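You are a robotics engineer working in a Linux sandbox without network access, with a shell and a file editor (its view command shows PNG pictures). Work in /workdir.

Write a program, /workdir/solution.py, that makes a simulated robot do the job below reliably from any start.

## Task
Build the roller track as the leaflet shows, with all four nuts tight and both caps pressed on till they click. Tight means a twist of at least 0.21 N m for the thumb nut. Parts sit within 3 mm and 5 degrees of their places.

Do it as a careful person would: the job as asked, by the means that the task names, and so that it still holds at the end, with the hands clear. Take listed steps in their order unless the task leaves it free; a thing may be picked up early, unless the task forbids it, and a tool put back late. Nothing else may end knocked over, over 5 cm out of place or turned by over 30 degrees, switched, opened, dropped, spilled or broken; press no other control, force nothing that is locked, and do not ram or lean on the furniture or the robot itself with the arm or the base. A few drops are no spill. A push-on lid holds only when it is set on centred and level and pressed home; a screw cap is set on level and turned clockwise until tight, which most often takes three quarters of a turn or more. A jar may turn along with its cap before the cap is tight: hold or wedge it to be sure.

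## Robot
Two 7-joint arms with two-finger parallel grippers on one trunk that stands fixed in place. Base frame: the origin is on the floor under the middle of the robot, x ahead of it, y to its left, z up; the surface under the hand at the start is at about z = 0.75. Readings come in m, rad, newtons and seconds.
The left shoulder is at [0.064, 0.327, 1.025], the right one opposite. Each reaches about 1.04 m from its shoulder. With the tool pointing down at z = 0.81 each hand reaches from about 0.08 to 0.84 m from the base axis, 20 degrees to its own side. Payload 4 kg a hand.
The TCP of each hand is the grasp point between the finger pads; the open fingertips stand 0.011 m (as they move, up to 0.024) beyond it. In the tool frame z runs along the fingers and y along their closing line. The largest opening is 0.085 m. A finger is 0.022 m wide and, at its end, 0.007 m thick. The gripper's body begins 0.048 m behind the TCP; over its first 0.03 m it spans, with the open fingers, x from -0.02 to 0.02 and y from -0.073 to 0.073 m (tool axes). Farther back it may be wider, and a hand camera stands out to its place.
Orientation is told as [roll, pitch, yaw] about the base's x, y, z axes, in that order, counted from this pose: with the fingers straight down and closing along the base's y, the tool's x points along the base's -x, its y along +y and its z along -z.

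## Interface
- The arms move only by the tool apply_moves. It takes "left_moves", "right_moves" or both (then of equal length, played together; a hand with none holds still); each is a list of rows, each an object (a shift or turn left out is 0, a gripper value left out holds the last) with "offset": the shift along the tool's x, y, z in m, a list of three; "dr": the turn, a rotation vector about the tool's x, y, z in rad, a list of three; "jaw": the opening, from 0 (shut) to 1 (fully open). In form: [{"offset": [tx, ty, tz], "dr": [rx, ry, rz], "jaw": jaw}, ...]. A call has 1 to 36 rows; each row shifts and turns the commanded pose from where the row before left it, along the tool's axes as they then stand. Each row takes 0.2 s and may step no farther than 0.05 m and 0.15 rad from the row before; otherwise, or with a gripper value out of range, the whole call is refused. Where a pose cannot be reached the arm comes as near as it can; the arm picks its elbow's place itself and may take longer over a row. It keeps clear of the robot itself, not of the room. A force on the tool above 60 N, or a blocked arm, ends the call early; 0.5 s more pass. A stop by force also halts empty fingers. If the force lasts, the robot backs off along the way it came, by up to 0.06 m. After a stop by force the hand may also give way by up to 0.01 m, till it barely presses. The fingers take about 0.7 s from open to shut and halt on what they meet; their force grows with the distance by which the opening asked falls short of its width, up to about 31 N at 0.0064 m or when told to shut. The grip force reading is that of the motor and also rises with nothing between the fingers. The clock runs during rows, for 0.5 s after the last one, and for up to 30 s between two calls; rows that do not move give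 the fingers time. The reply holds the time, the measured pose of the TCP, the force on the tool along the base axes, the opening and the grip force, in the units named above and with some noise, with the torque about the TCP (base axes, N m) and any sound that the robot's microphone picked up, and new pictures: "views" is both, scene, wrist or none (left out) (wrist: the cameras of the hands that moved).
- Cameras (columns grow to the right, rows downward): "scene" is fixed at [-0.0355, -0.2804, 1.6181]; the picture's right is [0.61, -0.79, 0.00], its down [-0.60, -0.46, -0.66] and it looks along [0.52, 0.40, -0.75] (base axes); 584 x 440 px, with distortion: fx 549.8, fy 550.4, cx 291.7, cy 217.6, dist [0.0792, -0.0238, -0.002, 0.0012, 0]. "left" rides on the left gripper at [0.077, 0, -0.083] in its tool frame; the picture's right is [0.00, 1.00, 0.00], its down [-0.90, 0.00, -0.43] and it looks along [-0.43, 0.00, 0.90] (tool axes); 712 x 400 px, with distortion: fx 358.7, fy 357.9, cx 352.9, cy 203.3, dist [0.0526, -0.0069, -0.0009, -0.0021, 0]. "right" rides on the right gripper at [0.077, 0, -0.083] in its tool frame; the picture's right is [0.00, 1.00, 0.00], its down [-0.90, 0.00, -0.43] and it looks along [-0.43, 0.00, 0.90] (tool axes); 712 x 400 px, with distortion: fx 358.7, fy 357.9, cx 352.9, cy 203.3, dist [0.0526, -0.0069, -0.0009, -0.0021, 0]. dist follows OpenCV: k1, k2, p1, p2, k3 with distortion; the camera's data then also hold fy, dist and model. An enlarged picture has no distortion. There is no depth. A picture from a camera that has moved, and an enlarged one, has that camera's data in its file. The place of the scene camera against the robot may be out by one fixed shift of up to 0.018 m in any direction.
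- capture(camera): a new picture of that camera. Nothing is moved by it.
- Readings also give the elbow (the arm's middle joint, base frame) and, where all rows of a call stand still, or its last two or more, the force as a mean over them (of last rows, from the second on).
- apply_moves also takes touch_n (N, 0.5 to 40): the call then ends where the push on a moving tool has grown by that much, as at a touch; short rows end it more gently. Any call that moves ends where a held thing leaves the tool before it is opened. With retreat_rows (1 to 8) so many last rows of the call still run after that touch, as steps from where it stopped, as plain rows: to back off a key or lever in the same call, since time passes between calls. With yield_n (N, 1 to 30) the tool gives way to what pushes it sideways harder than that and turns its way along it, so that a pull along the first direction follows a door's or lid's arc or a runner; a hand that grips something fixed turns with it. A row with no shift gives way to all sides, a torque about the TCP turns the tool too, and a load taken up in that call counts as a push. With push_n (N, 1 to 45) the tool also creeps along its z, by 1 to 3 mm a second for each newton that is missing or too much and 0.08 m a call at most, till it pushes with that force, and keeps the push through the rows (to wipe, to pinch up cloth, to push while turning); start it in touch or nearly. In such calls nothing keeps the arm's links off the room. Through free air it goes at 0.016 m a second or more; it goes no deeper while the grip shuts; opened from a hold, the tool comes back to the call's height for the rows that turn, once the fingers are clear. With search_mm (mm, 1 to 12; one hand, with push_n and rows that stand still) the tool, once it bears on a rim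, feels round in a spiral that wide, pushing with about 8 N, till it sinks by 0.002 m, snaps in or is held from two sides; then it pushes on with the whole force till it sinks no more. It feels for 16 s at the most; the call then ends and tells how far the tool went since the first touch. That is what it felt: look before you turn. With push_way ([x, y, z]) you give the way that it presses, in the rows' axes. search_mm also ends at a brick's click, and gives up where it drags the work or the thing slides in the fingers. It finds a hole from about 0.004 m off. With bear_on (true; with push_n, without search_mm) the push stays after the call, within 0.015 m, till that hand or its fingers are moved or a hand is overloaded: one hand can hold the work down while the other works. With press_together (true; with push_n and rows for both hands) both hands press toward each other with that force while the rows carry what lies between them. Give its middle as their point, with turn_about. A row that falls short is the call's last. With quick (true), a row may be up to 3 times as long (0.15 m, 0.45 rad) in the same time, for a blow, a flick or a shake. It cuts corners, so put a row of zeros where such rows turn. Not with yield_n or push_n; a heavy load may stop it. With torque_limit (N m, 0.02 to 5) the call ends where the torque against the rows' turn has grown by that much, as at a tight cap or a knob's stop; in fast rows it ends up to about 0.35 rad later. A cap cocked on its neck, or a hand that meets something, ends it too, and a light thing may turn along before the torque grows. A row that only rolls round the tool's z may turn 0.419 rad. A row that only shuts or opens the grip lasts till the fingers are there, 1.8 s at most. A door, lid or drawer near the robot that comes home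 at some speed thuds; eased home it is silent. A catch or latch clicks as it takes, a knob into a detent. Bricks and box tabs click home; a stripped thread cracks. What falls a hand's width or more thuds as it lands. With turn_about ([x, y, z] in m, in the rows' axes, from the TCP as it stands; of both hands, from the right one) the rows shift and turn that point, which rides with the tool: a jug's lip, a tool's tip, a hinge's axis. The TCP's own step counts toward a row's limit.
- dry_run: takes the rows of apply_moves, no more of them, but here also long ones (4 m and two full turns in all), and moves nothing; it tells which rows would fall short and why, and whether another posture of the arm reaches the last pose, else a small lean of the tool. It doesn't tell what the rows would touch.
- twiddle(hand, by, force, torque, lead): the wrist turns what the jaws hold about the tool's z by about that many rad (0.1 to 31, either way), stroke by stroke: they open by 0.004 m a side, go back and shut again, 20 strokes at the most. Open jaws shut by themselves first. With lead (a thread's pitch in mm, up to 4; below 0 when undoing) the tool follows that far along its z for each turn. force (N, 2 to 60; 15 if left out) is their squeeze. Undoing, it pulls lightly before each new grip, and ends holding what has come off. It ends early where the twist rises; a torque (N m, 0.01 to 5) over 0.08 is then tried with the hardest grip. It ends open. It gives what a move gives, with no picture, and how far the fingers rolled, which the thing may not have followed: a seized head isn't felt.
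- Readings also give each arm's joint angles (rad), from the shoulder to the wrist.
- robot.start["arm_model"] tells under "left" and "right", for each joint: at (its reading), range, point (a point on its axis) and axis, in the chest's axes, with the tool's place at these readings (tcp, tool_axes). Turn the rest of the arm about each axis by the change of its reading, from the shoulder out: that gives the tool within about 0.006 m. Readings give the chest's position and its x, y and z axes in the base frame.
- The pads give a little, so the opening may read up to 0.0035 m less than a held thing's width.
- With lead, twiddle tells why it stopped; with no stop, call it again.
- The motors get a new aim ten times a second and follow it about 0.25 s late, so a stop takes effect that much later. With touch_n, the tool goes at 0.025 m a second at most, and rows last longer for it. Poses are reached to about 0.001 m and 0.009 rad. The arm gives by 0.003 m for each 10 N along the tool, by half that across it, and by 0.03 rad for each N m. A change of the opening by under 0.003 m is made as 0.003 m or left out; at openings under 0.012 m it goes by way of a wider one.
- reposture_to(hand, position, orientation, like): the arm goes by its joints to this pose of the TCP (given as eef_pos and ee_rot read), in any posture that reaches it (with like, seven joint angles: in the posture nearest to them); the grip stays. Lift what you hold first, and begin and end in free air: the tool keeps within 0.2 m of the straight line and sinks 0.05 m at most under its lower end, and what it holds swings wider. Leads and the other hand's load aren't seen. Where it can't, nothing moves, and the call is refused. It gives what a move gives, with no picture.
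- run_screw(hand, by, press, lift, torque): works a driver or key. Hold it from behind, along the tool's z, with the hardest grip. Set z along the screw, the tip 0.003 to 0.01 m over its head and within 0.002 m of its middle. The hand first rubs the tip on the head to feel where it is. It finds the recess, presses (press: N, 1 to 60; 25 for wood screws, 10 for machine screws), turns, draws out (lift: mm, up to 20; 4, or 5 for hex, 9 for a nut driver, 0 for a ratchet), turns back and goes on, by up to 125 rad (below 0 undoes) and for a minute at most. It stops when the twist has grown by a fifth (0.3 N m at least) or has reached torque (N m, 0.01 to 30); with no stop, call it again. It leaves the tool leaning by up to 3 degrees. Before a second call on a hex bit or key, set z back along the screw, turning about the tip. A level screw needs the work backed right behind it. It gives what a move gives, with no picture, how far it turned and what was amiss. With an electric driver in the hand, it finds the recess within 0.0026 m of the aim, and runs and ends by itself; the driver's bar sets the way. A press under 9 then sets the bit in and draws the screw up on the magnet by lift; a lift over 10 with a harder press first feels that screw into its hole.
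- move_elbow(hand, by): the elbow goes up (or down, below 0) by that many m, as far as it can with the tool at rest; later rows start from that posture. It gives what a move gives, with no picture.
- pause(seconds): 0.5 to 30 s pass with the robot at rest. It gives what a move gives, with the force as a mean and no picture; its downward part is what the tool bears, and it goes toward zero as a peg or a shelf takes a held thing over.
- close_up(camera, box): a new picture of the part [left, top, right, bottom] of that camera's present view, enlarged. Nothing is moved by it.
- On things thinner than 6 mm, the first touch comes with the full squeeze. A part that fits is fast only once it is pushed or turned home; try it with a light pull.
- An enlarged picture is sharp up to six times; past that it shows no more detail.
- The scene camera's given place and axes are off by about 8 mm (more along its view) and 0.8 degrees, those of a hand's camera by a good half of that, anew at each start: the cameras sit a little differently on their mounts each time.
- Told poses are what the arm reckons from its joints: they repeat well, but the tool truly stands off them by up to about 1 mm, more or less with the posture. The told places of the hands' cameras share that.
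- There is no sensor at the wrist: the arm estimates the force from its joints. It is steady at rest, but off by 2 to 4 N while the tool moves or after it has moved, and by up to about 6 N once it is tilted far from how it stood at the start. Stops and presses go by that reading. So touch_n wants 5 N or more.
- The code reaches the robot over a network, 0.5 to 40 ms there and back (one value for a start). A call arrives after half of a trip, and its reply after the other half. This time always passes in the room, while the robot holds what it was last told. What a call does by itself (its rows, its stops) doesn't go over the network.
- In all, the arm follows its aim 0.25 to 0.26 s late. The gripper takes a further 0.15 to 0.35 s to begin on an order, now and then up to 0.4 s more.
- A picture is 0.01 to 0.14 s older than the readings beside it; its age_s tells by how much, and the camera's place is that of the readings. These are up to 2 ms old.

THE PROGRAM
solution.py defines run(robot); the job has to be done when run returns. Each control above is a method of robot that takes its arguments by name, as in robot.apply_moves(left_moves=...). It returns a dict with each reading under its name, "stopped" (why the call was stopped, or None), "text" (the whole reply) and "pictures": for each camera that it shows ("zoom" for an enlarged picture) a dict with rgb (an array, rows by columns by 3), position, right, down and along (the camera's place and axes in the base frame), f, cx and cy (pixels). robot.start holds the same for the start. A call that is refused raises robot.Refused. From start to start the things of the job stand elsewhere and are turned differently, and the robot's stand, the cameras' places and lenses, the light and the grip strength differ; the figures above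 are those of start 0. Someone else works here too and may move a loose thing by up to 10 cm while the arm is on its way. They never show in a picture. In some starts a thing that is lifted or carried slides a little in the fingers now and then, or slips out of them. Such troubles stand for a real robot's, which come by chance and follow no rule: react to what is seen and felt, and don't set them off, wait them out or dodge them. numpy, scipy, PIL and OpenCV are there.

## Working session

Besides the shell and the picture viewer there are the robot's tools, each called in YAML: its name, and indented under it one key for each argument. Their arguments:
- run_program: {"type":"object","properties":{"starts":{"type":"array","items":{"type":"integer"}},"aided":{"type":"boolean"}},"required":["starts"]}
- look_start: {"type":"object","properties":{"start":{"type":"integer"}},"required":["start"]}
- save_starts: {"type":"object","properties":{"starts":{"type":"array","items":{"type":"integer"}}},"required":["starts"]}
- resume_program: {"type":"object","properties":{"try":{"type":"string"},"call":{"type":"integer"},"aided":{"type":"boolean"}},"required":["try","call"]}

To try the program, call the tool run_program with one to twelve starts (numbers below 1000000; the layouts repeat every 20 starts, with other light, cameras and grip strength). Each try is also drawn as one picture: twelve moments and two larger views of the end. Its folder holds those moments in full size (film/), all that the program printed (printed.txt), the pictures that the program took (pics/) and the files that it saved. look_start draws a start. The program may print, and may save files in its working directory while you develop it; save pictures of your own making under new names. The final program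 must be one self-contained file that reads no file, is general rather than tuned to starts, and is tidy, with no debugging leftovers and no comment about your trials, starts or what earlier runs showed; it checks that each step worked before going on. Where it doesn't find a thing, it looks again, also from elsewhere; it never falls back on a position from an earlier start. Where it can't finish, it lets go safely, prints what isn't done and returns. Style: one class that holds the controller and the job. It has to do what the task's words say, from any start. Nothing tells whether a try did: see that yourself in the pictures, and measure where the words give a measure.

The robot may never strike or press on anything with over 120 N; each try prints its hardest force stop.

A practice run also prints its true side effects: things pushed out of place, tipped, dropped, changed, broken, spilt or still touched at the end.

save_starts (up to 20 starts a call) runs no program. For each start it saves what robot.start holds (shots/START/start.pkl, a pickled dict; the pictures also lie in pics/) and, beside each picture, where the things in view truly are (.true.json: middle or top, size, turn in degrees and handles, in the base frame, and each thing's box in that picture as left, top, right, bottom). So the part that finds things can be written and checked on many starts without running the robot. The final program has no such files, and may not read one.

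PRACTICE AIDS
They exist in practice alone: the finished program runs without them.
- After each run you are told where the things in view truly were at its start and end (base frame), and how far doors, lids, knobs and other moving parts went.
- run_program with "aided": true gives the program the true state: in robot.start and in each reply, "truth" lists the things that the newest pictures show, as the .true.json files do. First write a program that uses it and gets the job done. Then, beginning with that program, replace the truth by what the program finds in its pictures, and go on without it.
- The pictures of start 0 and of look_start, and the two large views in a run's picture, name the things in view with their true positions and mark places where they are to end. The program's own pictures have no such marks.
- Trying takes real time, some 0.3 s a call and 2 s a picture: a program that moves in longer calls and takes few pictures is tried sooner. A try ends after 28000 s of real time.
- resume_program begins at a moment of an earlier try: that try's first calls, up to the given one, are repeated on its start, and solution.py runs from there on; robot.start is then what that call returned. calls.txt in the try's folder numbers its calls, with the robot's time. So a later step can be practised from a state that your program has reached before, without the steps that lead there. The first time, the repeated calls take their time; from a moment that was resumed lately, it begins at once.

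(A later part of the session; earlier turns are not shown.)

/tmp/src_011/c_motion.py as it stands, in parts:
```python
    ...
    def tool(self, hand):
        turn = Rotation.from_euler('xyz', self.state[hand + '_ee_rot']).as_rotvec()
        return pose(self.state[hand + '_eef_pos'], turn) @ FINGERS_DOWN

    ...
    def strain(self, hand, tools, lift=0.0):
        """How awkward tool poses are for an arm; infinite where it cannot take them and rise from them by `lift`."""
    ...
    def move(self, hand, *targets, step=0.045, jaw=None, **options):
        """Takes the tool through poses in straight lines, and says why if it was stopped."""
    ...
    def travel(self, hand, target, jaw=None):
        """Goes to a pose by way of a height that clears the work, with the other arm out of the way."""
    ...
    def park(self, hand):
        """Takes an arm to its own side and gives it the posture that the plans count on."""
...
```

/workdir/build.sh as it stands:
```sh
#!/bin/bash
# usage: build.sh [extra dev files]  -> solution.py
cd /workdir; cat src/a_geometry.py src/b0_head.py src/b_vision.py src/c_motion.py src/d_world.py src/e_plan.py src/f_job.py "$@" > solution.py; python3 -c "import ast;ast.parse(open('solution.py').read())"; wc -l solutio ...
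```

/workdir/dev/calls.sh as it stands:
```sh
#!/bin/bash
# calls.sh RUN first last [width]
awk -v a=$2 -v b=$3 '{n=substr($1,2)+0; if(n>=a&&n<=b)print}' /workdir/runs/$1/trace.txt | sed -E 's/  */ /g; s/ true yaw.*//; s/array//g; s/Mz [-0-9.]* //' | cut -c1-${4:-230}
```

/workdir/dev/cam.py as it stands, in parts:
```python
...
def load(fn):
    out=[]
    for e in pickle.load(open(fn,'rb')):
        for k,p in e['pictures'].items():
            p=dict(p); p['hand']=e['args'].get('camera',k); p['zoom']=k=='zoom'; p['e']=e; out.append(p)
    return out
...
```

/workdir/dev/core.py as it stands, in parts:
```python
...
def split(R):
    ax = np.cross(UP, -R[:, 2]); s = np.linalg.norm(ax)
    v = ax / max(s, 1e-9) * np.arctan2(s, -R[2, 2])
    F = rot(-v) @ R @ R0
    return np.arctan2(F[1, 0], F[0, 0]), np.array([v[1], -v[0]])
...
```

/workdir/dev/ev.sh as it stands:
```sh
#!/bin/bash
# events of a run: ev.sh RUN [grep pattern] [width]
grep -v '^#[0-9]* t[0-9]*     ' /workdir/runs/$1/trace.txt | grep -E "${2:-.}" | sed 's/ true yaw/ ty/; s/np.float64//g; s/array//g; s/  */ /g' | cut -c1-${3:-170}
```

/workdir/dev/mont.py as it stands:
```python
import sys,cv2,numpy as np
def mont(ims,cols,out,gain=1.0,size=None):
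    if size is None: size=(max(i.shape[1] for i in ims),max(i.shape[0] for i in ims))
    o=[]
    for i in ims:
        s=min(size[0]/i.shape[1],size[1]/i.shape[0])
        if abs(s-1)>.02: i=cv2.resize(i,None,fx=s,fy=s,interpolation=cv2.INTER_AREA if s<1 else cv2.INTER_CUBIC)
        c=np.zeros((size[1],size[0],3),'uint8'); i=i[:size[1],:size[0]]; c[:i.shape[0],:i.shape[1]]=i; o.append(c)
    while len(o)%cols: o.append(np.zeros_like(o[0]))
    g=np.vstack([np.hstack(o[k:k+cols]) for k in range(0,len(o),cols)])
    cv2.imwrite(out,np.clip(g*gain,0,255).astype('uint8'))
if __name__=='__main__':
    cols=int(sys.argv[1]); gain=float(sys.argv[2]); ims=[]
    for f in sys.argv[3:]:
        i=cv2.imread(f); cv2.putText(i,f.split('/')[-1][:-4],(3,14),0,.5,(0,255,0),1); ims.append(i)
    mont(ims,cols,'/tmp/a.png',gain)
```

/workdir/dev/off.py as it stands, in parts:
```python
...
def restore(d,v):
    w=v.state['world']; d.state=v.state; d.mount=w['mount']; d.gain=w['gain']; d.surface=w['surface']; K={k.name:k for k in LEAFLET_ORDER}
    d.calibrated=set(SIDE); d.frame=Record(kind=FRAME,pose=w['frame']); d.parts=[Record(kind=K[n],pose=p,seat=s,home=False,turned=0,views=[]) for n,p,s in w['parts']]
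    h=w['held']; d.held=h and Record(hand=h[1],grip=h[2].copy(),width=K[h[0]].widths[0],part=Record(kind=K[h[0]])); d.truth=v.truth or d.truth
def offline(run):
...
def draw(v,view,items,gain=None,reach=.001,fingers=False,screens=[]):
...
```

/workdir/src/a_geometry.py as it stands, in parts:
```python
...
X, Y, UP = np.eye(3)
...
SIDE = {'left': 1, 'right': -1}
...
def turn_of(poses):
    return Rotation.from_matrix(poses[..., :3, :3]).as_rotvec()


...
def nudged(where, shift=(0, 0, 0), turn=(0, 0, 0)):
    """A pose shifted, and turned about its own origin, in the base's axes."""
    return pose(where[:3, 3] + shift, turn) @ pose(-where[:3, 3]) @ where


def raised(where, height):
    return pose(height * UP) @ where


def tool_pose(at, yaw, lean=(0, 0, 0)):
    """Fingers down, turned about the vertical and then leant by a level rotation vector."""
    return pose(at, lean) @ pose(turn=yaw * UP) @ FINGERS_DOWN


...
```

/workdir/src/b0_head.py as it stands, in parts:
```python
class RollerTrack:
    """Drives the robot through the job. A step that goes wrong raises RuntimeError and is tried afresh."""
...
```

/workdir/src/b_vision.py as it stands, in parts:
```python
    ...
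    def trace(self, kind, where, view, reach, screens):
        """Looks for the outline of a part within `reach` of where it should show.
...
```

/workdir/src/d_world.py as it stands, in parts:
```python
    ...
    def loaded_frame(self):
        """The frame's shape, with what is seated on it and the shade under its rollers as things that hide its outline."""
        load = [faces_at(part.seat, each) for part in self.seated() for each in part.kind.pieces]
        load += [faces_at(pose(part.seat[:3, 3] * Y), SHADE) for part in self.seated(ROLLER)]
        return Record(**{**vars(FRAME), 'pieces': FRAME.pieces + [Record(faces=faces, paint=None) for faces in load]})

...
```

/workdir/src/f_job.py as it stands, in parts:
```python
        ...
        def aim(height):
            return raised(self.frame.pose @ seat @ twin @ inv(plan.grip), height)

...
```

View /tmp/a.png

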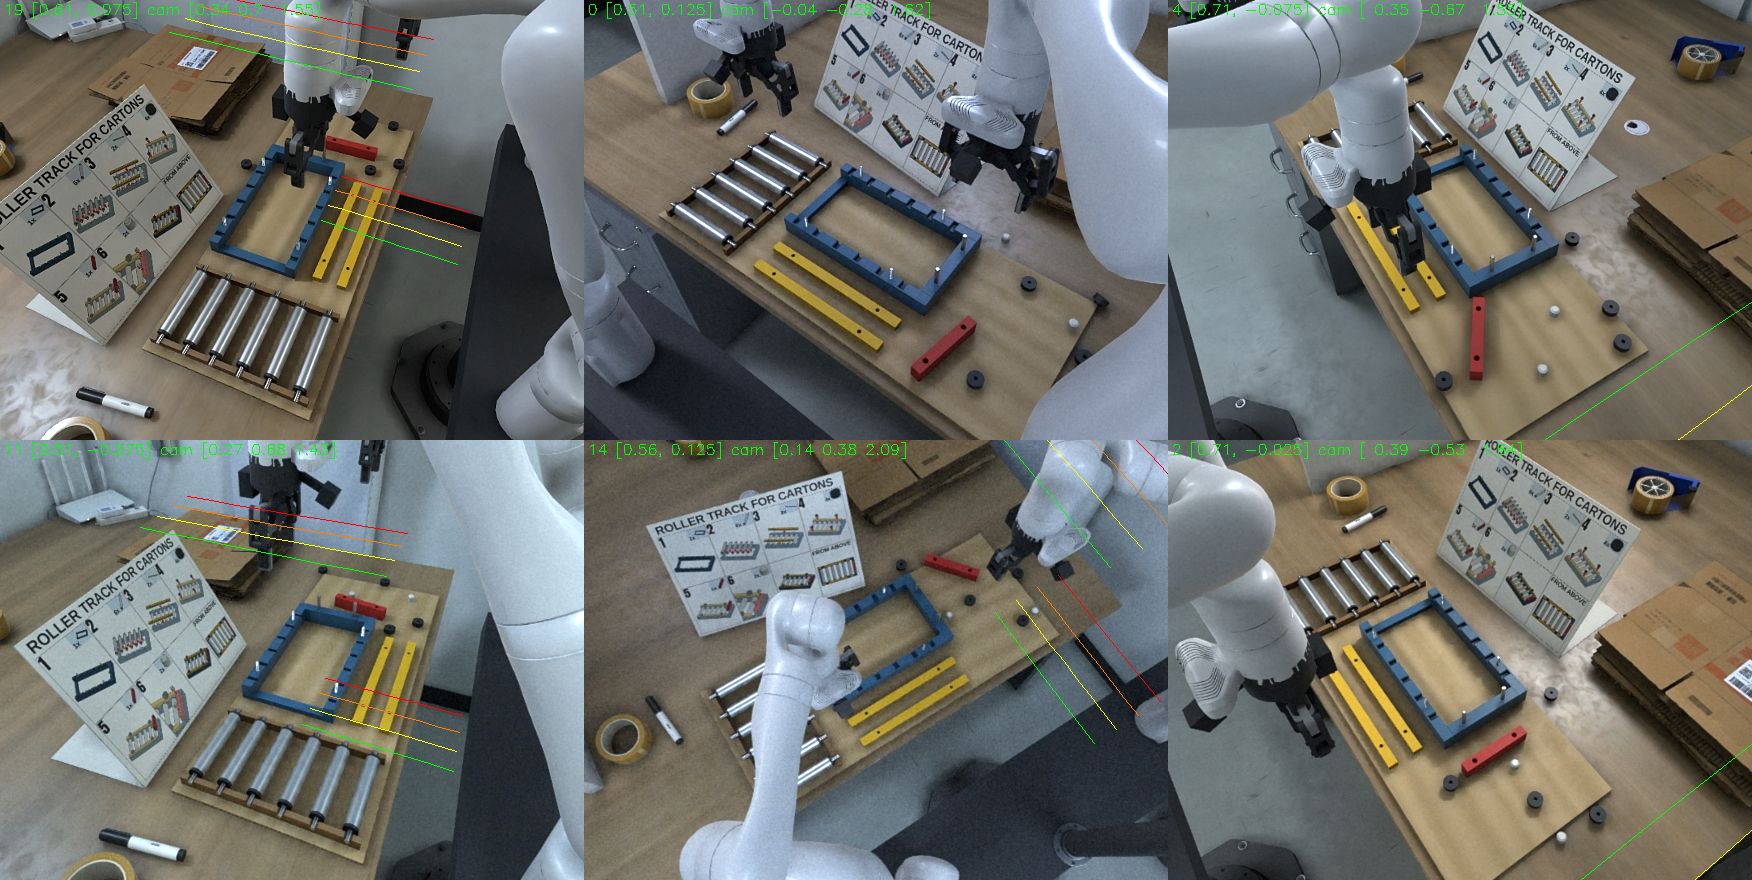

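```bash
cd /workdir; for r in 012_start21 012_start26; do n=$(grep 'TROUBLE the frame' runs/$r/trace.txt | sed -E 's/#([0-9]+) .*/\1/'); echo $r $n; dev/calls.sh $r $((n-3)) $n 170; done; cat > /tmp/w3.py <<'EOF'
exec(open('/workdir/dev/off.py').read())
import re
ims=[]
for r in ('012_start21','012_start26'):
    n=int(re.search(r'#(\d+) t\d+ TROUBLE the frame',open(f'/workdir/runs/{r}/trace.txt').read())[1])
    d,V=offline(r); v=[v for v in V if v.n==n][0]; restore(d,v)
    ims.append(draw(d,v,[(d.loaded_frame(),d.frame.pose)])); del V
mont(ims,2,'/tmp/a.png')
EOF
python3 /tmp/w3.py
```

```text
012_start21 332
#329 t1152 apply r [ 0.5562 -0.0783 0.8282] [-0.01 0.18 -3.14] F [-0.9, -0.1, 1.4] w 0.0441 q [ 0.6 0.7 0.1 1.6 0.1 0.7 -0.5] 
#330 t1153 apply r [ 0.556 -0.0787 0.8533] [-0.01 0.18 -3.14] F [-0.4, 0.4, -0.6] w 0.0441 q [ 0.6 0.7 0.1 1.6 0.1 0.7 -0.5] 
#331 t1154 apply r [ 0.5556 -0.0789 0.9037] [-0.01 0.18 -3.14] F [-0.7, 1.9, -0.6] w 0.06 q [ 0.6 0.6 0.1 1.5 0.1 0.9 -0.5] 
#332 t1154 TROUBLE the frame is not where it was
012_start26 589
#586 t1636 apply r [ 0.6277 -0.1698 0.832 ] [ 0. -0.17 -3.06] F [0.0, 0.3, -0.2] w 0.0441 q [ 0.2 1. -0.1 1. 0. 1.3 -0.2] 
#587 t1637 apply r [ 0.627 -0.1701 0.8569] [ 0. -0.17 -3.06] F [0.7, -0.1, -1.9] w 0.0441 q [ 0.2 1. -0.1 1. 0. 1.4 -0.2] 
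#588 t1639 apply r [ 0.627 -0.1703 0.9063] [ 0. -0.17 -3.06] F [-0.3, 0.3, -1.4] w 0.0601 q [ 0.2 0.9 -0.1 0.9 0. 1.5 -0.2] 
#589 t1639 TROUBLE the frame is not where it was
```

View /tmp/a.png

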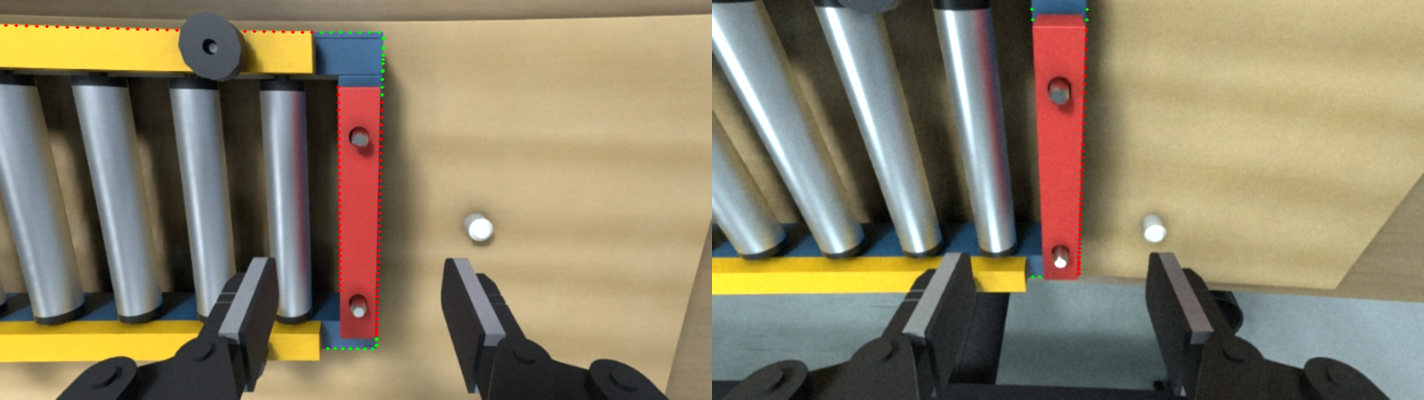

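```bash
cd /workdir; grep -h -i 'spiral\|search\|first touch\|felt' runs/01[12]*/trace.txt | sed -E 's/.*q \[[^]]*\] //' | cut -c1-260 | sed -E 's/[0-9]+\.[0-9]+/N/g' | sort | uniq -c | sort -rn | head; n=$(grep 'TROUBLE the guide' runs/012_start35/trace.txt | sed -E 's/#([0-9]+) .*/\1/'); dev/calls.sh 012_start35 $((n-18)) $n 150; dev/calls.sh 012_start35 $((n-18)) $n 500 | grep -o 'q \[.*' | cut -c38-300 | grep .
```

```text
      6 the right tool went since the first touch: [N, N, N]
      6 the right tool went since the first touch: [-N, N, -N]
      4 the left tool went since the first touch: [-N, N, -N]
      3 the right tool went since the first touch: [N, N, -N]
      3 the right tool went since the first touch: [N, -N, -N]
      3 the right tool went since the first touch: [-N, N, N]
      3 the right tool went since the first touch: [-N, -N, -N] | stopped in row 8 (right hand): it sank and bears again, or is held from two sides; the commanded pose is now the measured one
      3 the left tool went since the first touch: [-N, N, -N] | stopped in row 8 (left hand): it sank and bears again, or is held from two sides; the commanded pose is now the measured one
      3 the left tool went since the first touch: [-N, -N, -N] | stopped in row 8 (left hand): it sank and bears again, or is held from two sides; the commanded pose is now the measured one
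      2 the right tool went since the first touch: [-N, N, -N] | stopped in row 8 (right hand): it sank and bears again, or is held from two sides; the commanded pose is now the measured one
#158 t234 apply l [ 0.4689 -0.02 0.783 ] [ 0. -0. 1.57] F [2.0, 0.5, 0.1] w 0.0297 q [ 0.4 0.9 -0.5 1.5 0.5 0.9 0.5] 
#159 t235 apply l [ 0.4689 -0.0199 0.7832] [-0. 0. 1.57] F [0.0, 0.6, -1.0] w 0.0191 q [ 0.4 0.9 -0.5 1.5 0.5 0.9 0.5] 
#160 t236 apply l [ 0.4693 -0.0202 0.8033] [-0. 0. 1.57] F [0.6, 0.7, -1.6] w 0.0191 q [ 0.4 0.9 -0.5 1.5 0.5 0.9 0.5] 
#161 t238 apply l [ 0.5245 -0.0104 0.9005] [0. 0.01 1.57] F [0.0, 0.4, -3.5] w 0.0191 q [ 0.3 0.8 -0.6 1.2 0.4 1.2 0.6] 
#162 t239 apply l [ 0.5235 -0.0103 0.8609] [0. 0.01 1.57] F [0.0, 0.4, -0.8] w 0.0191 q [ 0.3 0.9 -0.6 1.3 0.5 1.1 0.6] 
#163 t239 inhand sup [0.87 0.87 0.87 0.87 0.87 0.87 0.87] [-0. 0.5 -0.4] [0. 1. 3.] guide rail [ 0.523 -0.0099 0.8419] z[ 0. -0. -1.] x[-0.003 -1. ] e
#164 t239 track sup 0.60 [0.8 0. 0. ] yaw 0.6 err [ 0.1 0.2 -1.5]
#165 t242 apply l [ 0.5264 -0.0102 0.834 ] [0. 0.01 1.57] F [0.9, 2.7, -1.0] w 0.0191 q [ 0.3 0.9 -0.6 1.3 0.5 1.1 0.6] stopped in row 11 (left hand):
#166 t259 apply l [ 0.5265 -0.0098 0.8319] [-0. 0.02 1.5 ] F [0.0, 4.5, 6.0] w 0.0187 q [ 0.3 0.9 -0.6 1.3 0.5 1.1 0.7] the left tool went since the f
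#167 t260 apply l [ 0.5233 -0.0111 0.8543] [ 0.01 -0. 1.57] F [1.5, -0.5, -1.7] w 0.0187 q [ 0.4 0.9 -0.6 1.3 0.5 1.1 0.6] 
#168 t260 inhand sup [0.61 0.89 0.89 0.89 0.89 0.89 0.89] [-0. -0.2 -1.3] [ -1. 143. -1.] guide rail [ 0.5229 -0.0105 0.8366] z[-0.01 -0.13 -0.99] x[ 
#169 t260 track sup 0.20 [0. 0. 0.] yaw 0.6 err [ 0.1 0.2 -1.5]
#170 t262 apply l [ 0.527 -0.0129 0.8402] [ 0. -0.13 1.57] F [1.1, 0.1, -1.7] w 0.0187 q [ 0.5 0.9 -0.5 1.2 0.5 1.3 0.6] stopped in row 8 (left hand):
#171 t265 apply l [ 0.5276 -0.0123 0.8311] [ 0. -0.1 1.56] F [1.0, 0.6, -1.3] w 0.0187 q [ 0.4 0.9 -0.5 1.2 0.5 1.2 0.6] the left tool went since the 
#172 t266 apply l [ 0.5251 -0.0134 0.8586] [-0. -0.14 1.57] F [3.0, -0.5, -3.1] w 0.0187 q [ 0.5 0.9 -0.5 1.1 0.5 1.3 0.6] 
#173 t266 inhand sup [0.69 0.86 0.87 0.85 0.86 0.86 0.86] [-0. 0.2 -0.2] [ -0. 122. -0.] guide rail [ 0.5247 -0.0103 0.8414] z[ 0. -0.12 -0.99] x[-0.0
#174 t266 track sup 0.76 [0.1 0. 0. ] yaw 0.3 err [ 0.2 0.2 -1.5]
#175 t268 apply l [ 0.5259 -0.015 0.8444] [ 0. -0.25 1.57] F [0.9, 0.4, -1.7] w 0.0187 q [ 0.6 1. -0.4 1. 0.5 1.4 0.6] stopped in row 7 (left hand): t
#176 t271 apply l [ 0.5252 -0.0138 0.8307] [ 0. -0.17 1.57] F [2.1, -0.2, -1.8] w 0.0187 q [ 0.5 1. -0.5 1.1 0.5 1.3 0.6] the left tool went since the
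#176 t271 TROUBLE the guide rail does not go into its seat
pped in row 11 (left hand): the force on the tool changed by as much as was asked; the commanded pose now lies on the row's line, as far along as the tool got
 left tool went since the first touch: [-0.0003, 0.0003, -0.0018]
pped in row 8 (left hand): the force on the tool changed by as much as was asked; the commanded pose now lies on the row's line, as far along as the tool got
 left tool went since the first touch: [0.001, 0.0012, -0.0058] | stopped in row 8 (left hand): it sank and bears again, or is held from two sides; the commanded pose is now the measured one
ed in row 7 (left hand): the force on the tool changed by as much as was asked; the commanded pose now lies on the row's line, as far along as the tool got
left tool went since the first touch: [-0.0011, 0.0014, -0.0109] | stopped in row 8 (left hand): it sank and bears again, or is held from two sides; the commanded pose is now the measured one
```

```bash
cd /workdir; rm -rf /tmp/src_012; cp -r src /tmp/src_012; cat > dev/exp_aim.py <<'EOF'


def run(robot):
    import pickle
    s = RollerTrack(robot); rng = np.random.default_rng(int(abs(robot.start['right_eef_pos'][0]) * 1e5)); out = []
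    for hand in ('right', 'left'):
        s.park('left'); s.park('right')
        for trial in range(3):
            p = np.array([rng.uniform(.45, .62), SIDE[hand] * rng.uniform(-.1, .15), .89])
            yaw = rng.choice([np.pi / 2, np.pi, -np.pi / 2]); T0 = tool_pose(p, yaw)
            if not np.isfinite(s.strain(hand, T0)): T0 = tool_pose(p, yaw + np.pi)
            s.travel(hand, raised(T0, .06))
            for below in (0, 1):
                for way in 'ABCD':
                    s.move(hand, nudged(T0, (0.002, 0, -.008) if below else (.01, .01, .06)))
                    s.move(hand, raised(T0, .012), step=.03)
                    T = nudged(T0, np.r_[rng.normal(0, .0008, 2), 0], rng.normal(0, .003) * UP)
                    if way == 'A': s.move(hand, raised(T, .005), T, step=.004, touch_n=7)
                    if way == 'B': s.move(hand, raised(T, .005), step=.004); s.move(hand, T, step=.004, touch_n=7)
                    if way == 'C': s.move(hand, raised(T, .008), step=.004); s.move(hand, raised(T, .004), step=.004); s.move(hand, T, step=.004, touch_n=7)
                    if way == 'D':
                        for h in (.009, .006, .004, .002): s.move(hand, raised(T, h), step=.004)
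                        s.move(hand, T, step=.004, touch_n=7)
                    E = s.tool(hand); out.append((way, below, (E - T)[:3, 3] * 1e3, turn_of(E @ inv(T)) * 1e3))
    pickle.dump(out, open('aim.pkl', 'wb'))
EOF
./build.sh dev/exp_aim.py
```

```text
1184 solution.py
```

run_program:
  starts: [0,2,3,8]
  aided: true

```text
start 0: the program ran to its end; ended at 236 s after 238 calls; force stops 0; side effects: none; picture: runs/013_start0/film.png
truly, at the start (base frame, m): track frame middle [0.51, 0.125, 0.797], turned -90.0 degrees; steel roller middle [0.32, 0.425, 0.774], turned 0.0 degrees; steel roller middle [0.374, 0.425, 0.774], turned 0.0 degrees; steel roller middle [0.428, 0.425, 0.774], turned 0.0 degrees; steel roller middle [0.482, 0.425, 0.774], turned 0.0 degrees; steel roller middle [0.536, 0.425, 0.774], turned 0.0 degrees; steel roller middle [0.59, 0.425, 0.774], turned 0.0 degrees; guide rail middle [0.37, 0.13, 0.765], turned -90.0 degrees; guide rail middle [0.318, 0.13, 0.765], turned -90.0 degrees; end stop middle [0.378, -0.102, 0.773], turned -101.0 degrees; thumb nut middle [0.363, -0.17, 0.766], turned 109.0 degrees; thumb nut middle [0.626, -0.27, 0.762], turned -45.0 degrees; peg cap middle [0.657, -0.069, 0.758], turned 140.0 degrees; thumb nut middle [0.579, -0.155, 0.766], turned 29.0 degrees; thumb nut middle [0.506, -0.291, 0.758], turned 33.0 degrees; peg cap middle [0.551, -0.252, 0.766], turned 159.0 degrees
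truly, at the end (base frame, m): track frame middle [0.51, 0.125, 0.797], turned -90.0 degrees; steel roller middle [0.32, 0.425, 0.774], turned 0.0 degrees; steel roller middle [0.374, 0.425, 0.774], turned 0.0 degrees; steel roller middle [0.428, 0.425, 0.774], turned 0.0 degrees; steel roller middle [0.482, 0.425, 0.774], turned 0.0 degrees; steel roller middle [0.536, 0.425, 0.774], turned 0.0 degrees; steel roller middle [0.59, 0.425, 0.774], turned 0.0 degrees; guide rail middle [0.37, 0.13, 0.765], turned -90.0 degrees; guide rail middle [0.318, 0.13, 0.765], turned -90.0 degrees; end stop middle [0.378, -0.102, 0.773], turned -101.0 degrees; thumb nut middle [0.363, -0.17, 0.766], turned 109.0 degrees; thumb nut middle [0.626, -0.27, 0.762], turned -45.0 degrees; peg cap middle [0.657, -0.069, 0.758], turned 140.0 degrees; thumb nut middle [0.579, -0.155, 0.766], turned 29.0 degrees; thumb nut middle [0.506, -0.291, 0.758], turned 33.0 degrees; peg cap middle [0.551, -0.252, 0.766], turned 159.0 degrees

start 2: the program ran to its end; ended at 235 s after 238 calls; force stops 0; side effects: none; picture: runs/013_start2/film.png
truly, at the start (base frame, m): track frame middle [0.71, -0.025, 0.797], turned -90.0 degrees; steel roller middle [0.52, 0.275, 0.774], turned 0.0 degrees; steel roller middle [0.574, 0.275, 0.774], turned 0.0 degrees; steel roller middle [0.628, 0.275, 0.774], turned 0.0 degrees; steel roller middle [0.682, 0.275, 0.774], turned 0.0 degrees; steel roller middle [0.736, 0.275, 0.774], turned 0.0 degrees; steel roller middle [0.79, 0.275, 0.774], turned 0.0 degrees; guide rail middle [0.57, -0.02, 0.765], turned -90.0 degrees; guide rail middle [0.518, -0.02, 0.765], turned -90.0 degrees; end stop middle [0.685, -0.248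, 0.773], turned -90.0 degrees; thumb nut middle [0.585, -0.252, 0.766], turned 115.0 degrees; thumb nut middle [0.69, -0.36, 0.766], turned -49.0 degrees; peg cap middle [0.702, -0.288, 0.766], turned -146.0 degrees; thumb nut middle [0.858, -0.209, 0.758], turned -102.0 degrees; thumb nut middle [0.765, -0.439, 0.758], turned -4.0 degrees; peg cap middle [0.688, -0.432, 0.758], turned 7.0 degrees
truly, at the end (base frame, m): track frame middle [0.71, -0.025, 0.797], turned -90.0 degrees; steel roller middle [0.52, 0.275, 0.774], turned 0.0 degrees; steel roller middle [0.574, 0.275, 0.774], turned 0.0 degrees; steel roller middle [0.628, 0.275, 0.774], turned 0.0 degrees; steel roller middle [0.682, 0.275, 0.774], turned 0.0 degrees; steel roller middle [0.736, 0.275, 0.774], turned 0.0 degrees; steel roller middle [0.79, 0.275, 0.774], turned 0.0 degrees; guide rail middle [0.57, -0.02, 0.765], turned -90.0 degrees; guide rail middle [0.518, -0.02, 0.765], turned -90.0 degrees; end stop middle [0.685, -0.248, 0.773], turned -90.0 degrees; thumb nut middle [0.585, -0.252, 0.766], turned 115.0 degrees; thumb nut middle [0.69, -0.36, 0.766], turned -49.0 degrees; peg cap middle [0.702, -0.288, 0.766], turned -146.0 degrees; thumb nut middle [0.858, -0.209, 0.758], turned -102.0 degrees; thumb nut middle [0.765, -0.439, 0.758], turned -4.0 degrees; peg cap middle [0.688, -0.432, 0.758], turned 7.0 degrees

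start 3: the program ran to its end; ended at 226 s after 238 calls; force stops 0; side effects: none; picture: runs/013_start3/film.png
truly, at the start (base frame, m): track frame middle [0.66, 0.075, 0.797], turned -90.0 degrees; steel roller middle [0.47, 0.375, 0.774], turned 0.0 degrees; steel roller middle [0.524, 0.375, 0.774], turned 0.0 degrees; steel roller middle [0.578, 0.375, 0.774], turned 0.0 degrees; steel roller middle [0.632, 0.375, 0.774], turned 0.0 degrees; steel roller middle [0.686, 0.375, 0.774], turned 0.0 degrees; steel roller middle [0.74, 0.375, 0.774], turned 0.0 degrees; guide rail middle [0.52, 0.08, 0.765], turned -90.0 degrees; guide rail middle [0.468, 0.08, 0.765], turned -90.0 degrees; end stop middle [0.762, -0.13, 0.773], turned 90.0 degrees; thumb nut middle [0.512, -0.131, 0.766], turned -175.0 degrees; thumb nut middle [0.699, -0.341, 0.758], turned 95.0 degrees; peg cap middle [0.481, -0.236, 0.766], turned 161.0 degrees; thumb nut middle [0.607, -0.159, 0.766], turned 169.0 degrees; thumb nut middle [0.465, -0.111, 0.766], turned -138.0 degrees; peg cap middle [0.79, -0.328, 0.758], turned -158.0 degrees
truly, at the end (base frame, m): track frame middle [0.66, 0.075, 0.797], turned -90.0 degrees; steel roller middle [0.47, 0.375, 0.774], turned 0.0 degrees; steel roller middle [0.524, 0.375, 0.774], turned 0.0 degrees; steel roller middle [0.578, 0.375, 0.774], turned 0.0 degrees; steel roller middle [0.632, 0.375, 0.774], turned 0.0 degrees; steel roller middle [0.686, 0.375, 0.774], turned 0.0 degrees; steel roller middle [0.74, 0.375, 0.774], turned 0.0 degrees; guide rail middle [0.52, 0.08, 0.765], turned -90.0 degrees; guide rail middle [0.468, 0.08, 0.765], turned -90.0 degrees; end stop middle [0.762, -0.13, 0.773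], turned 90.0 degrees; thumb nut middle [0.512, -0.131, 0.766], turned -175.0 degrees; thumb nut middle [0.699, -0.341, 0.758], turned 95.0 degrees; thumb nut middle [0.607, -0.159, 0.766], turned 169.0 degrees; thumb nut middle [0.465, -0.111, 0.766], turned -138.0 degrees; peg cap middle [0.79, -0.328, 0.758], turned -158.0 degrees; track board middle [0.605, 0.08, 0.763], turned -90.0 degrees

start 8: the program ran to its end; ended at 229 s after 238 calls; force stops 0; side effects: none; picture: runs/013_start8/film.png
truly, at the start (base frame, m): track frame middle [0.51, 0.025, 0.797], turned -90.0 degrees; steel roller middle [0.32, 0.325, 0.774], turned 0.0 degrees; steel roller middle [0.374, 0.325, 0.774], turned 0.0 degrees; steel roller middle [0.428, 0.325, 0.774], turned 0.0 degrees; steel roller middle [0.482, 0.325, 0.774], turned 0.0 degrees; steel roller middle [0.536, 0.325, 0.774], turned 0.0 degrees; steel roller middle [0.59, 0.325, 0.774], turned 0.0 degrees; guide rail middle [0.37, 0.03, 0.765], turned -90.0 degrees; guide rail middle [0.318, 0.03, 0.765], turned -90.0 degrees; end stop middle [0.38, -0.2, 0.773], turned 60.0 degrees; thumb nut middle [0.549, -0.276, 0.766], turned -57.0 degrees; thumb nut middle [0.495, -0.363, 0.766], turned -166.0 degrees; peg cap middle [0.436, -0.286, 0.766], turned -19.0 degrees; thumb nut middle [0.635, -0.23, 0.758], turned -106.0 degrees; thumb nut middle [0.325, -0.324, 0.766], turned 51.0 degrees; peg cap middle [0.631, -0.318, 0.758], turned 167.0 degrees
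truly, at the end (base frame, m): track frame middle [0.51, 0.025, 0.797], turned -90.0 degrees; steel roller middle [0.32, 0.325, 0.774], turned 0.0 degrees; steel roller middle [0.374, 0.325, 0.774], turned 0.0 degrees; steel roller middle [0.428, 0.325, 0.774], turned 0.0 degrees; steel roller middle [0.482, 0.325, 0.774], turned 0.0 degrees; steel roller middle [0.536, 0.325, 0.774], turned 0.0 degrees; steel roller middle [0.59, 0.325, 0.774], turned 0.0 degrees; guide rail middle [0.37, 0.03, 0.765], turned -90.0 degrees; guide rail middle [0.318, 0.03, 0.765], turned -90.0 degrees; end stop middle [0.38, -0.2, 0.773], turned 60.0 degrees; thumb nut middle [0.549, -0.276, 0.766], turned -57.0 degrees; thumb nut middle [0.635, -0.23, 0.758], turned -106.0 degrees; thumb nut middle [0.325, -0.324, 0.766], turned 51.0 degrees; peg cap middle [0.631, -0.318, 0.758], turned 167.0 degrees; track board middle [0.455, 0.03, 0.763], turned -90.0 degrees; track leaflet middle [0.804, 0.173, 0.883], turned -101.0 degrees
```

```bash
cd /workdir; python3 - <<'EOF'
import pickle,glob,numpy as np
np.set_printoptions(precision=2,suppress=True)
o=[r for f in glob.glob('runs/013_*/aim.pkl') for r in pickle.load(open(f,'rb'))]
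for b in (0,1):
  for w in 'ABCD':
    e=np.array([np.r_[r[2],r[3]] for r in o if r[0]==w and r[1]==b]); l=np.hypot(e[:,0],e[:,1])
    print(b,w,len(e),'rms',np.sqrt((e**2).mean(0)),'lat mean %.2f max %.2f'%(l.mean(),l.max()))
EOF
```

```text
0 A 24 rms [0.33 0.46 0.48 2.59 3.36 3.79] lat mean 0.48 max 1.49
0 B 24 rms [0.39 0.44 0.44 2.87 3.27 3.06] lat mean 0.52 max 1.17
0 C 24 rms [0.44 0.4  0.5  3.33 3.11 3.36] lat mean 0.51 max 1.27
0 D 24 rms [0.37 0.53 0.38 3.31 3.73 3.54] lat mean 0.58 max 1.18
1 A 24 rms [0.43 0.45 0.51 3.02 2.84 3.27] lat mean 0.55 max 1.24
1 B 24 rms [0.4  0.52 0.41 3.39 3.17 3.23] lat mean 0.58 max 1.09
1 C 24 rms [0.46 0.39 0.51 2.88 3.79 3.43] lat mean 0.52 max 1.28
1 D 24 rms [0.39 0.54 0.45 2.97 2.96 4.22] lat mean 0.61 max 1.10
```

```bash
cd /workdir; n=$(grep 'TROUBLE the left hand' runs/012_start26/trace.txt | sed -E 's/#([0-9]+) .*/\1/'); dev/calls.sh 012_start26 $((n-5)) $((n+2)) 260 | cut -c1-260; dev/ev.sh 012_start26 'survey|identify' 240 | awk -v n=$n '{k=substr($1,2)+0; if(k>n&&k<n+32)print}'; for r in runs/012_*; do echo -n "$r: "; grep -h 'inhand' $r/trace.txt | python3 -c "
import sys,re,numpy as np
o=[]
for l in sys.stdin:
    m=re.findall(r'\[([^\]]*)\]',l); d=np.array(m[1].split(),float); t=np.array(m[2].split(),float); e=np.array(m[-1].split(),float); k=re.search(r'\] ([a-z ]+) \[',l)[1]
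    if abs(d).max()>2.2 or abs(t).max()>30 or abs(e).max()>2.4: o.append(f'{l.split()[0]} {k[-4:]} d{d} t{t[1]:.0f} e{e}')
print('; '.join(o).replace('  ',' '))"; done
```

```text
#369 t608 identify sup 0.91 last 0.90 spill 0.02 guide rail [ 0.5175 -0.0199 0.7642] z[0. 0. 1.] x[0. 1.] err [ 0.5 0.1 -0.8]
#369 t608 plan guide rail {} 0.0s ('left', 2.66, 'pick', ([ 90., -30., 0.]), 'place', ([ 92., -30., -1.]), 'grip', ([-4.2, -0. , 26.6]))
#370 t610 apply l [ 0.5176 -0.0104 0.8167] [-0. 0.52 1.57] F [0.8, -1.4, -0.4] w 0.0304 q [-0.1 1. -0.8 1.7 0.3 0.5 0.9] 
#371 t612 apply l [ 0.5174 -0.0106 0.7897] [-0. 0.52 1.57] F [-0.2, -1.1, 0.8] w 0.0304 q [-0.1 1. -0.8 1.7 0.3 0.5 0.9] 
#372 t613 apply l [ 0.5174 -0.0104 0.7898] [-0. 0.52 1.58] F [-0.2, -1.4, 0.4] w 0.0189 q [-0.1 1. -0.8 1.7 0.3 0.4 0.9] 
#373 t614 apply l [ 0.5175 -0.0103 0.8097] [-0. 0.52 1.58] F [-1.9, -0.1, -1.2] w 0.0189 q [-0.1 1. -0.8 1.7 0.3 0.5 0.9] 
#374 t616 apply l [ 0.5859 -0.0061 0.9017] [0.01 0.52 1.58] F [0.2, -2.9, -1.6] w 0.0 q [-0.1 0.9 -0.9 1.3 0.3 0.9 1. ] heard: thud | stopped in row 5 (left hand): the held thing left the tool; the commanded pose is now the measured one
#374 t616 TROUBLE the left hand did not get where it was going (stopped in row 5 (left hand): the held thing left the tool; the commanded pose is now the measured one)
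#375 t617 pause r [ 0.4001 -0.5007 1.0305] [-0. 0. -1.57] F [0.1, 0.8, -0.4] w 0.0853 q [-0.9 0.2 -0.6 1.7 0.1 1.3 1.9] 
#376 t618 apply l [ 0.586 -0.0059 0.9014] [0. 0.52 1.58] F [-0.2, -1.2, -1.0] w 0.0107 q [-0.1 0.9 -0.9 1.3 0.3 0.8 1. ] 
#396 t642 survey frame [ 0.663 -0.0197 0.7564] z[0. 0. 1.] x[0.999 0.036] err [ 1. 1.3 -1.1] ty -88.0 tilt 0 [('rolle', []), ('guide', [0.93]), ('thumb', [0.93, 0.88, 0.81, 0.76]), ('end s', [0.93]), ('cap', [0.77, 0.72])]
#399 t673 identify sup 0.93 last 0.90 spill 0.01 guide rail [ 0.5182 -0.0196 0.7647] z[0. 0. 1.] x[-0.007 1. ] err [ 0.2 0.4 -0.3] ty -90.0 tilt 0
runs/012_start21: 
runs/012_start22: #108 ller d[ 0.2 -0.7 0.1] t-0 e[0.2 0.8 3.1]; #125 ller d[-0.2 -0.7 0. ] t0 e[0.7 1. 2.8]; #142 ller d[ 0.2 -1.  0. ] t-0 e[1.2 1.6 2.8]; #204 rail d[ 0. -1.1 -0. ] t1 e[1.1 2.6 2.7]
runs/012_start23: #422 cap d[-0.1 -0.3 2.5] t7 e[-0.7 -0.6 -4.4]
runs/012_start24: #57 ller d[1.1 0.1 0.1] t-0 e[0.8 3.1 3.5]; #74 ller d[-0. -0.4 0. ] t-0 e[1. 2. 3.1]; #108 ller d[1.1 0. 0. ] t-0 e[1.6 0.9 2.6]; #125 ller d[ 6.7 -0.1 0.2] t-0 e[1.3 2. 5. ]; #129 ller d[0.6 0.2 0.1] t-0 e[1.2 1.6 3.2]; #133 ller d[-0.4 -0.1 0.1] t-0 e[2.1 2. 4.5]; #150 ller d[0.9 0. 0.1] t-0 e[2.6 1.2 2.5]
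runs/012_start25: 
runs/012_start26: #95 ller d[ 6.2 0.2 -0. ] t-0 e[5.2 0.2 2. ]; #99 ller d[ 0.5 -0.2 -0. ] t0 e[ 5.6 -0.2 1.3]; #140 ller d[-1.2 0.1 0.1] t-0 e[-0.2 -0.4 3.5]; #144 ller d[ 0.4 -0.  0.1] t-0 e[-0. -0.4 2.9]; #148 ller d[-0.3 0.1 0.1] t-0 e[-0.4 0.4 3.1]; #189 ller d[ 5.4 0.3 -0. ] t0 e[ 5.1 -0.2 1.3]; #193 ller d[ 0.1 0. -0. ] t0 e[ 5.2 -0.1 1.3]; #197 ller d[-0.6 -0.  0. ] t-0 e[ 4.7 -0.2 0.9]
runs/012_start27: 
runs/012_start32: #360 cap d[ 0.1 1.4 -0.2] t2 e[ 2.5 0.2 -1. ]
runs/012_start35: #163 rail d[-0.  0.5 -0.4] t1 e[ 0. 87.1 -1.1]; #168 rail d[-0. -0.2 -1.3] t143 e[ -1.1 85.5 -13.4]; #173 rail d[-0.  0.2 -0.2] t122 e[ -0.3 85.7 -11.6]
runs/012_start39: #240 nut d[ 0.2 -0.9 -3.3] t0 e[-0.9 0.5 -1.7]; #276 nut d[ 0.5 -0.4 -0.3] t0 e[ 0.  0.2 -2.6]
```

```bash
cd /workdir; python3 - <<'EOF'
import re,glob
for f in sorted(glob.glob('runs/0*/trace.txt')):
    if f<'runs/011': continue
    L=open(f).read().split('\n'); kind=''
    for i,l in enumerate(L):
        if 'inhand' in l: kind=re.search(r'\] ([a-z ]+) \[',l)[1]; e=re.findall(r'\[([^\]]*)\]',l)[-1]
        if 'first touch' in l and 'sank' in l or ('first touch' in l and 'inhand' in L[i-3]):
            t0=int(L[i-1].split()[1][1:]); t1=int(l.split()[1][1:]); p=re.search(r'\[([^\]]*)\]',l)[1].split(); p0=re.search(r'\[([^\]]*)\]',L[i-1])[1].split()
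            print(f[5:16],l.split()[0],kind,'e',' '.join(e.split()),'dur',t1-t0,'z',p0[2],p[2],re.search(r'touch: (\[[^\]]*\])',l)[1],'SANK' if 'sank' in l else l.split('touch:')[1][28:90],'next w',re.search(r' w (\S+)',L[i+1])[1])
EOF
```

```text
011_start0/ #216 thumb nut e -0.6 -1.6 -0.4 dur 5 z 0.8512 0.8449 [0.0002, -0.0019, -0.0061] SANK next w 0.0379
011_start0/ #255 thumb nut e -1. -1.3 0.2 dur 5 z 0.8577 0.8516 [-0.0013, -0.0012, -0.006] SANK next w 0.0396
011_start0/ #354 cap e 0.3 -0.8 -0. dur 3 z 0.8713 0.8642 [0.0016, -0.0001, -0.0073] SANK next w 0.0269
011_start13 #230 thumb nut e -0. -0.4 -1.7 dur 18 z 0.8484 0.8429 [-0.0001, 0.0, -0.0003]  next w 0.0377
011_start13 #284 thumb nut e 0.4 0. -1.6 dur 8 z 0.8562 0.8513 [-0.0004, -0.0003, -0.0002] SANK next w 0.0384
011_start19 #420 cap e 0.8 -0.6 3. dur 17 z 0.8698 0.8697 [0.0019, 0.0006, -0.0001]  next w 0.0151
011_start19 #425 cap e 1.2 -0.3 3.7 dur 17 z 0.8696 0.8695 [0.0015, 0.0013, 0.0]  next w 0.0151
011_start19 #430 cap e 1.1 -0.4 2.9 dur 17 z 0.8698 0.8693 [0.0019, 0.0008, -0.0001]  next w 0.0151Traceback (most recent call last):
  File "<stdin>", line 9, in <module>
TypeError: 'NoneType' object is not subscriptable
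```

```bash
cd /workdir; python3 - <<'EOF'
import re,glob
for f in sorted(glob.glob('runs/012*/trace.txt')):
    L=open(f).read().split('\n'); kind=''
    for i,l in enumerate(L):
        if 'inhand' in l: kind=re.search(r'\] ([a-z ]+) \[',l)[1]; e=re.findall(r'\[([^\]]*)\]',l)[-1]
        if 'first touch' in l and 'inhand' in L[i-3]:
            t0=int(L[i-1].split()[1][1:]); t1=int(l.split()[1][1:]); p=re.search(r'\[([^\]]*)\]',l)[1].split(); p0=re.search(r'\[([^\]]*)\]',L[i-1])[1].split()
            print(f[5:16],l.split()[0],kind,'e',' '.join(e.split()),'dur',t1-t0,'z',p0[2],p[2],re.search(r'touch: (\[[^\]]*\])',l)[1],'SANK' if 'sank' in l else l.split('touch:')[1][28:90],'next w',re.findall(r' w (\S+)',L[i+1]))
EOF
grep -h 'snap' runs/012_start2[12]/trace.txt | cut -c1-400 | sed -E 's/q \[[^]]*\]//' | head -3; for r in runs/012_*; do grep -h 'inhand' $r/trace.txt | grep -E ' cap \[| nut \[' | sed -E 's/.*\] \[([^]]*)\] \[[^]]*\] ([a-z ]+) \[.*err \[([^]]*)\].*/\2 \1 \3/' | awk '{printf "%s %s/%s; ",substr($(NF-6),1,1),$(NF-3),$NF}'; echo; done
```

```text
012_start21 #179 guide rail e -0.9 -1. 1.7 dur 7 z 0.8278 0.8272 [-0.0001, 0.0011, -0.0003] SANK next w ['0.0433']
012_start22 #207 guide rail e 1.1 2.6 2.7 dur 6 z 0.8572 0.8311 [0.0008, 0.0024, -0.0261] SANK next w ['0.0428']
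012_start22 #328 thumb nut e 0.2 0.3 1.1 dur 18 z 0.8514 0.8463 [-0.0004, -0.0003, -0.0004]  next w ['0.0508']
012_start22 #441 cap e -0.5 0.7 1. dur 6 z 0.8674 0.8623 [-0.0015, -0.0003, 0.0002] SANK next w ['0.0403']
012_start23 #305 thumb nut e -0.3 0.4 -0.5 dur 5 z 0.8532 0.8449 [-0.0002, -0.0001, -0.0001] SANK next w ['0.0508']
012_start25 #331 thumb nut e 0.6 -0.2 -0.9 dur 6 z 0.8511 0.8444 [-0.0003, -0.0002, -0.0002] SANK next w ['0.0513']
012_start25 #410 end stop e 1.6 -0.9 -0.7 dur 18 z 0.8358 0.8272 [0.0019, -0.0007, -0.0009]  next w ['0.044']
012_start25 #449 cap e -1.5 -1.3 -1.5 dur 5 z 0.8635 0.856 [-0.0026, -0.0012, -0.0074] SANK next w ['0.04']
012_start27 #232 thumb nut e -0.7 1.5 -0.2 dur 7 z 0.8503 0.844 [-0.0021, 0.0014, -0.0061] SANK next w ['0.0507']
012_start32 #249 thumb nut e 0.5 1.6 -0.3 dur 10 z 0.8546 0.8479 [-0.0001, 0.0, -0.0009] SANK next w ['0.0508']
012_start35 #166 guide rail e 0. 87.1 -1.1 dur 17 z 0.834 0.8319 [-0.0003, 0.0003, -0.0018]  next w ['0.0187']
012_start35 #171 guide rail e -1.1 85.5 -13.4 dur 3 z 0.8402 0.8311 [0.001, 0.0012, -0.0058] SANK next w ['0.0187']
012_start35 #176 guide rail e -0.3 85.7 -11.6 dur 3 z 0.8444 0.8307 [-0.0011, 0.0014, -0.0109] SANK next w []
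#391 t1239     apply l [ 0.5148 -0.0771  0.8678] [-0.   -0.    0.53] F [-2.6, 4.6, 19.7] Mz 0.11 w 0.0  heard: snap
#399 t1249     apply l [ 0.6036 -0.0785  0.8676] [-0.01 -0.01  0.53] F [-4.4, 5.0, 19.0] Mz -0.07 w 0.0  heard: snap
#451 t1386     apply r [ 0.5791 -0.1701  0.8681] [ 0.01 -0.01 -1.05] F [-9.3, -2.3, 30.3] Mz 0.04 w 0.0  heard: snap
n -0.9/0.4; n -0.3/-0.1; n 0.1/-1.5; n 0.2/-0.1; c -0.5/-0.1; c 0.2/0.2; 
n 0.1/2.1; n -0.1/1.6; n 1./0.6; n 1./1.1; c 1.4/1.2; c 0.8/1.; 
n 0.4/-0.8; n 0.6/-1.1; n -0.2/0.1; n -0.1/-0.5; c -0.4/0.1; c 2.5/-4.4; 

n 0.4/-0.3; n 0.7/-0.3; n -0.2/-0.7; n -0.1/-0.9; c -0.8/-1.5; 
n -0.3/-0.7; n -0.5/-0.2; n 0.8/-2.2; n -0.4/-0.7; 
n -0.4/-1.1; n -0.7/-1.9; n -0.3/-0.2; n 1.3/-1.7; 
n -0.4/-1.4; n -1.5/-0.5; n -0.8/-0.8; n -0.7/-0.3; c 1./-1.3; c -0.2/-1.; 
n -0.9/-1.6; n -0.5/-1.3; n -1.3/-1.1; n -1.2/-2.1; c 0.5/-2.; c 0./-1.6; 
n -0.4/-1.9; n -3.3/-1.7; n -1.2/-1.4; n -0.3/-2.6; c 0.5/-1.6; c -0.7/-0.6; 
```

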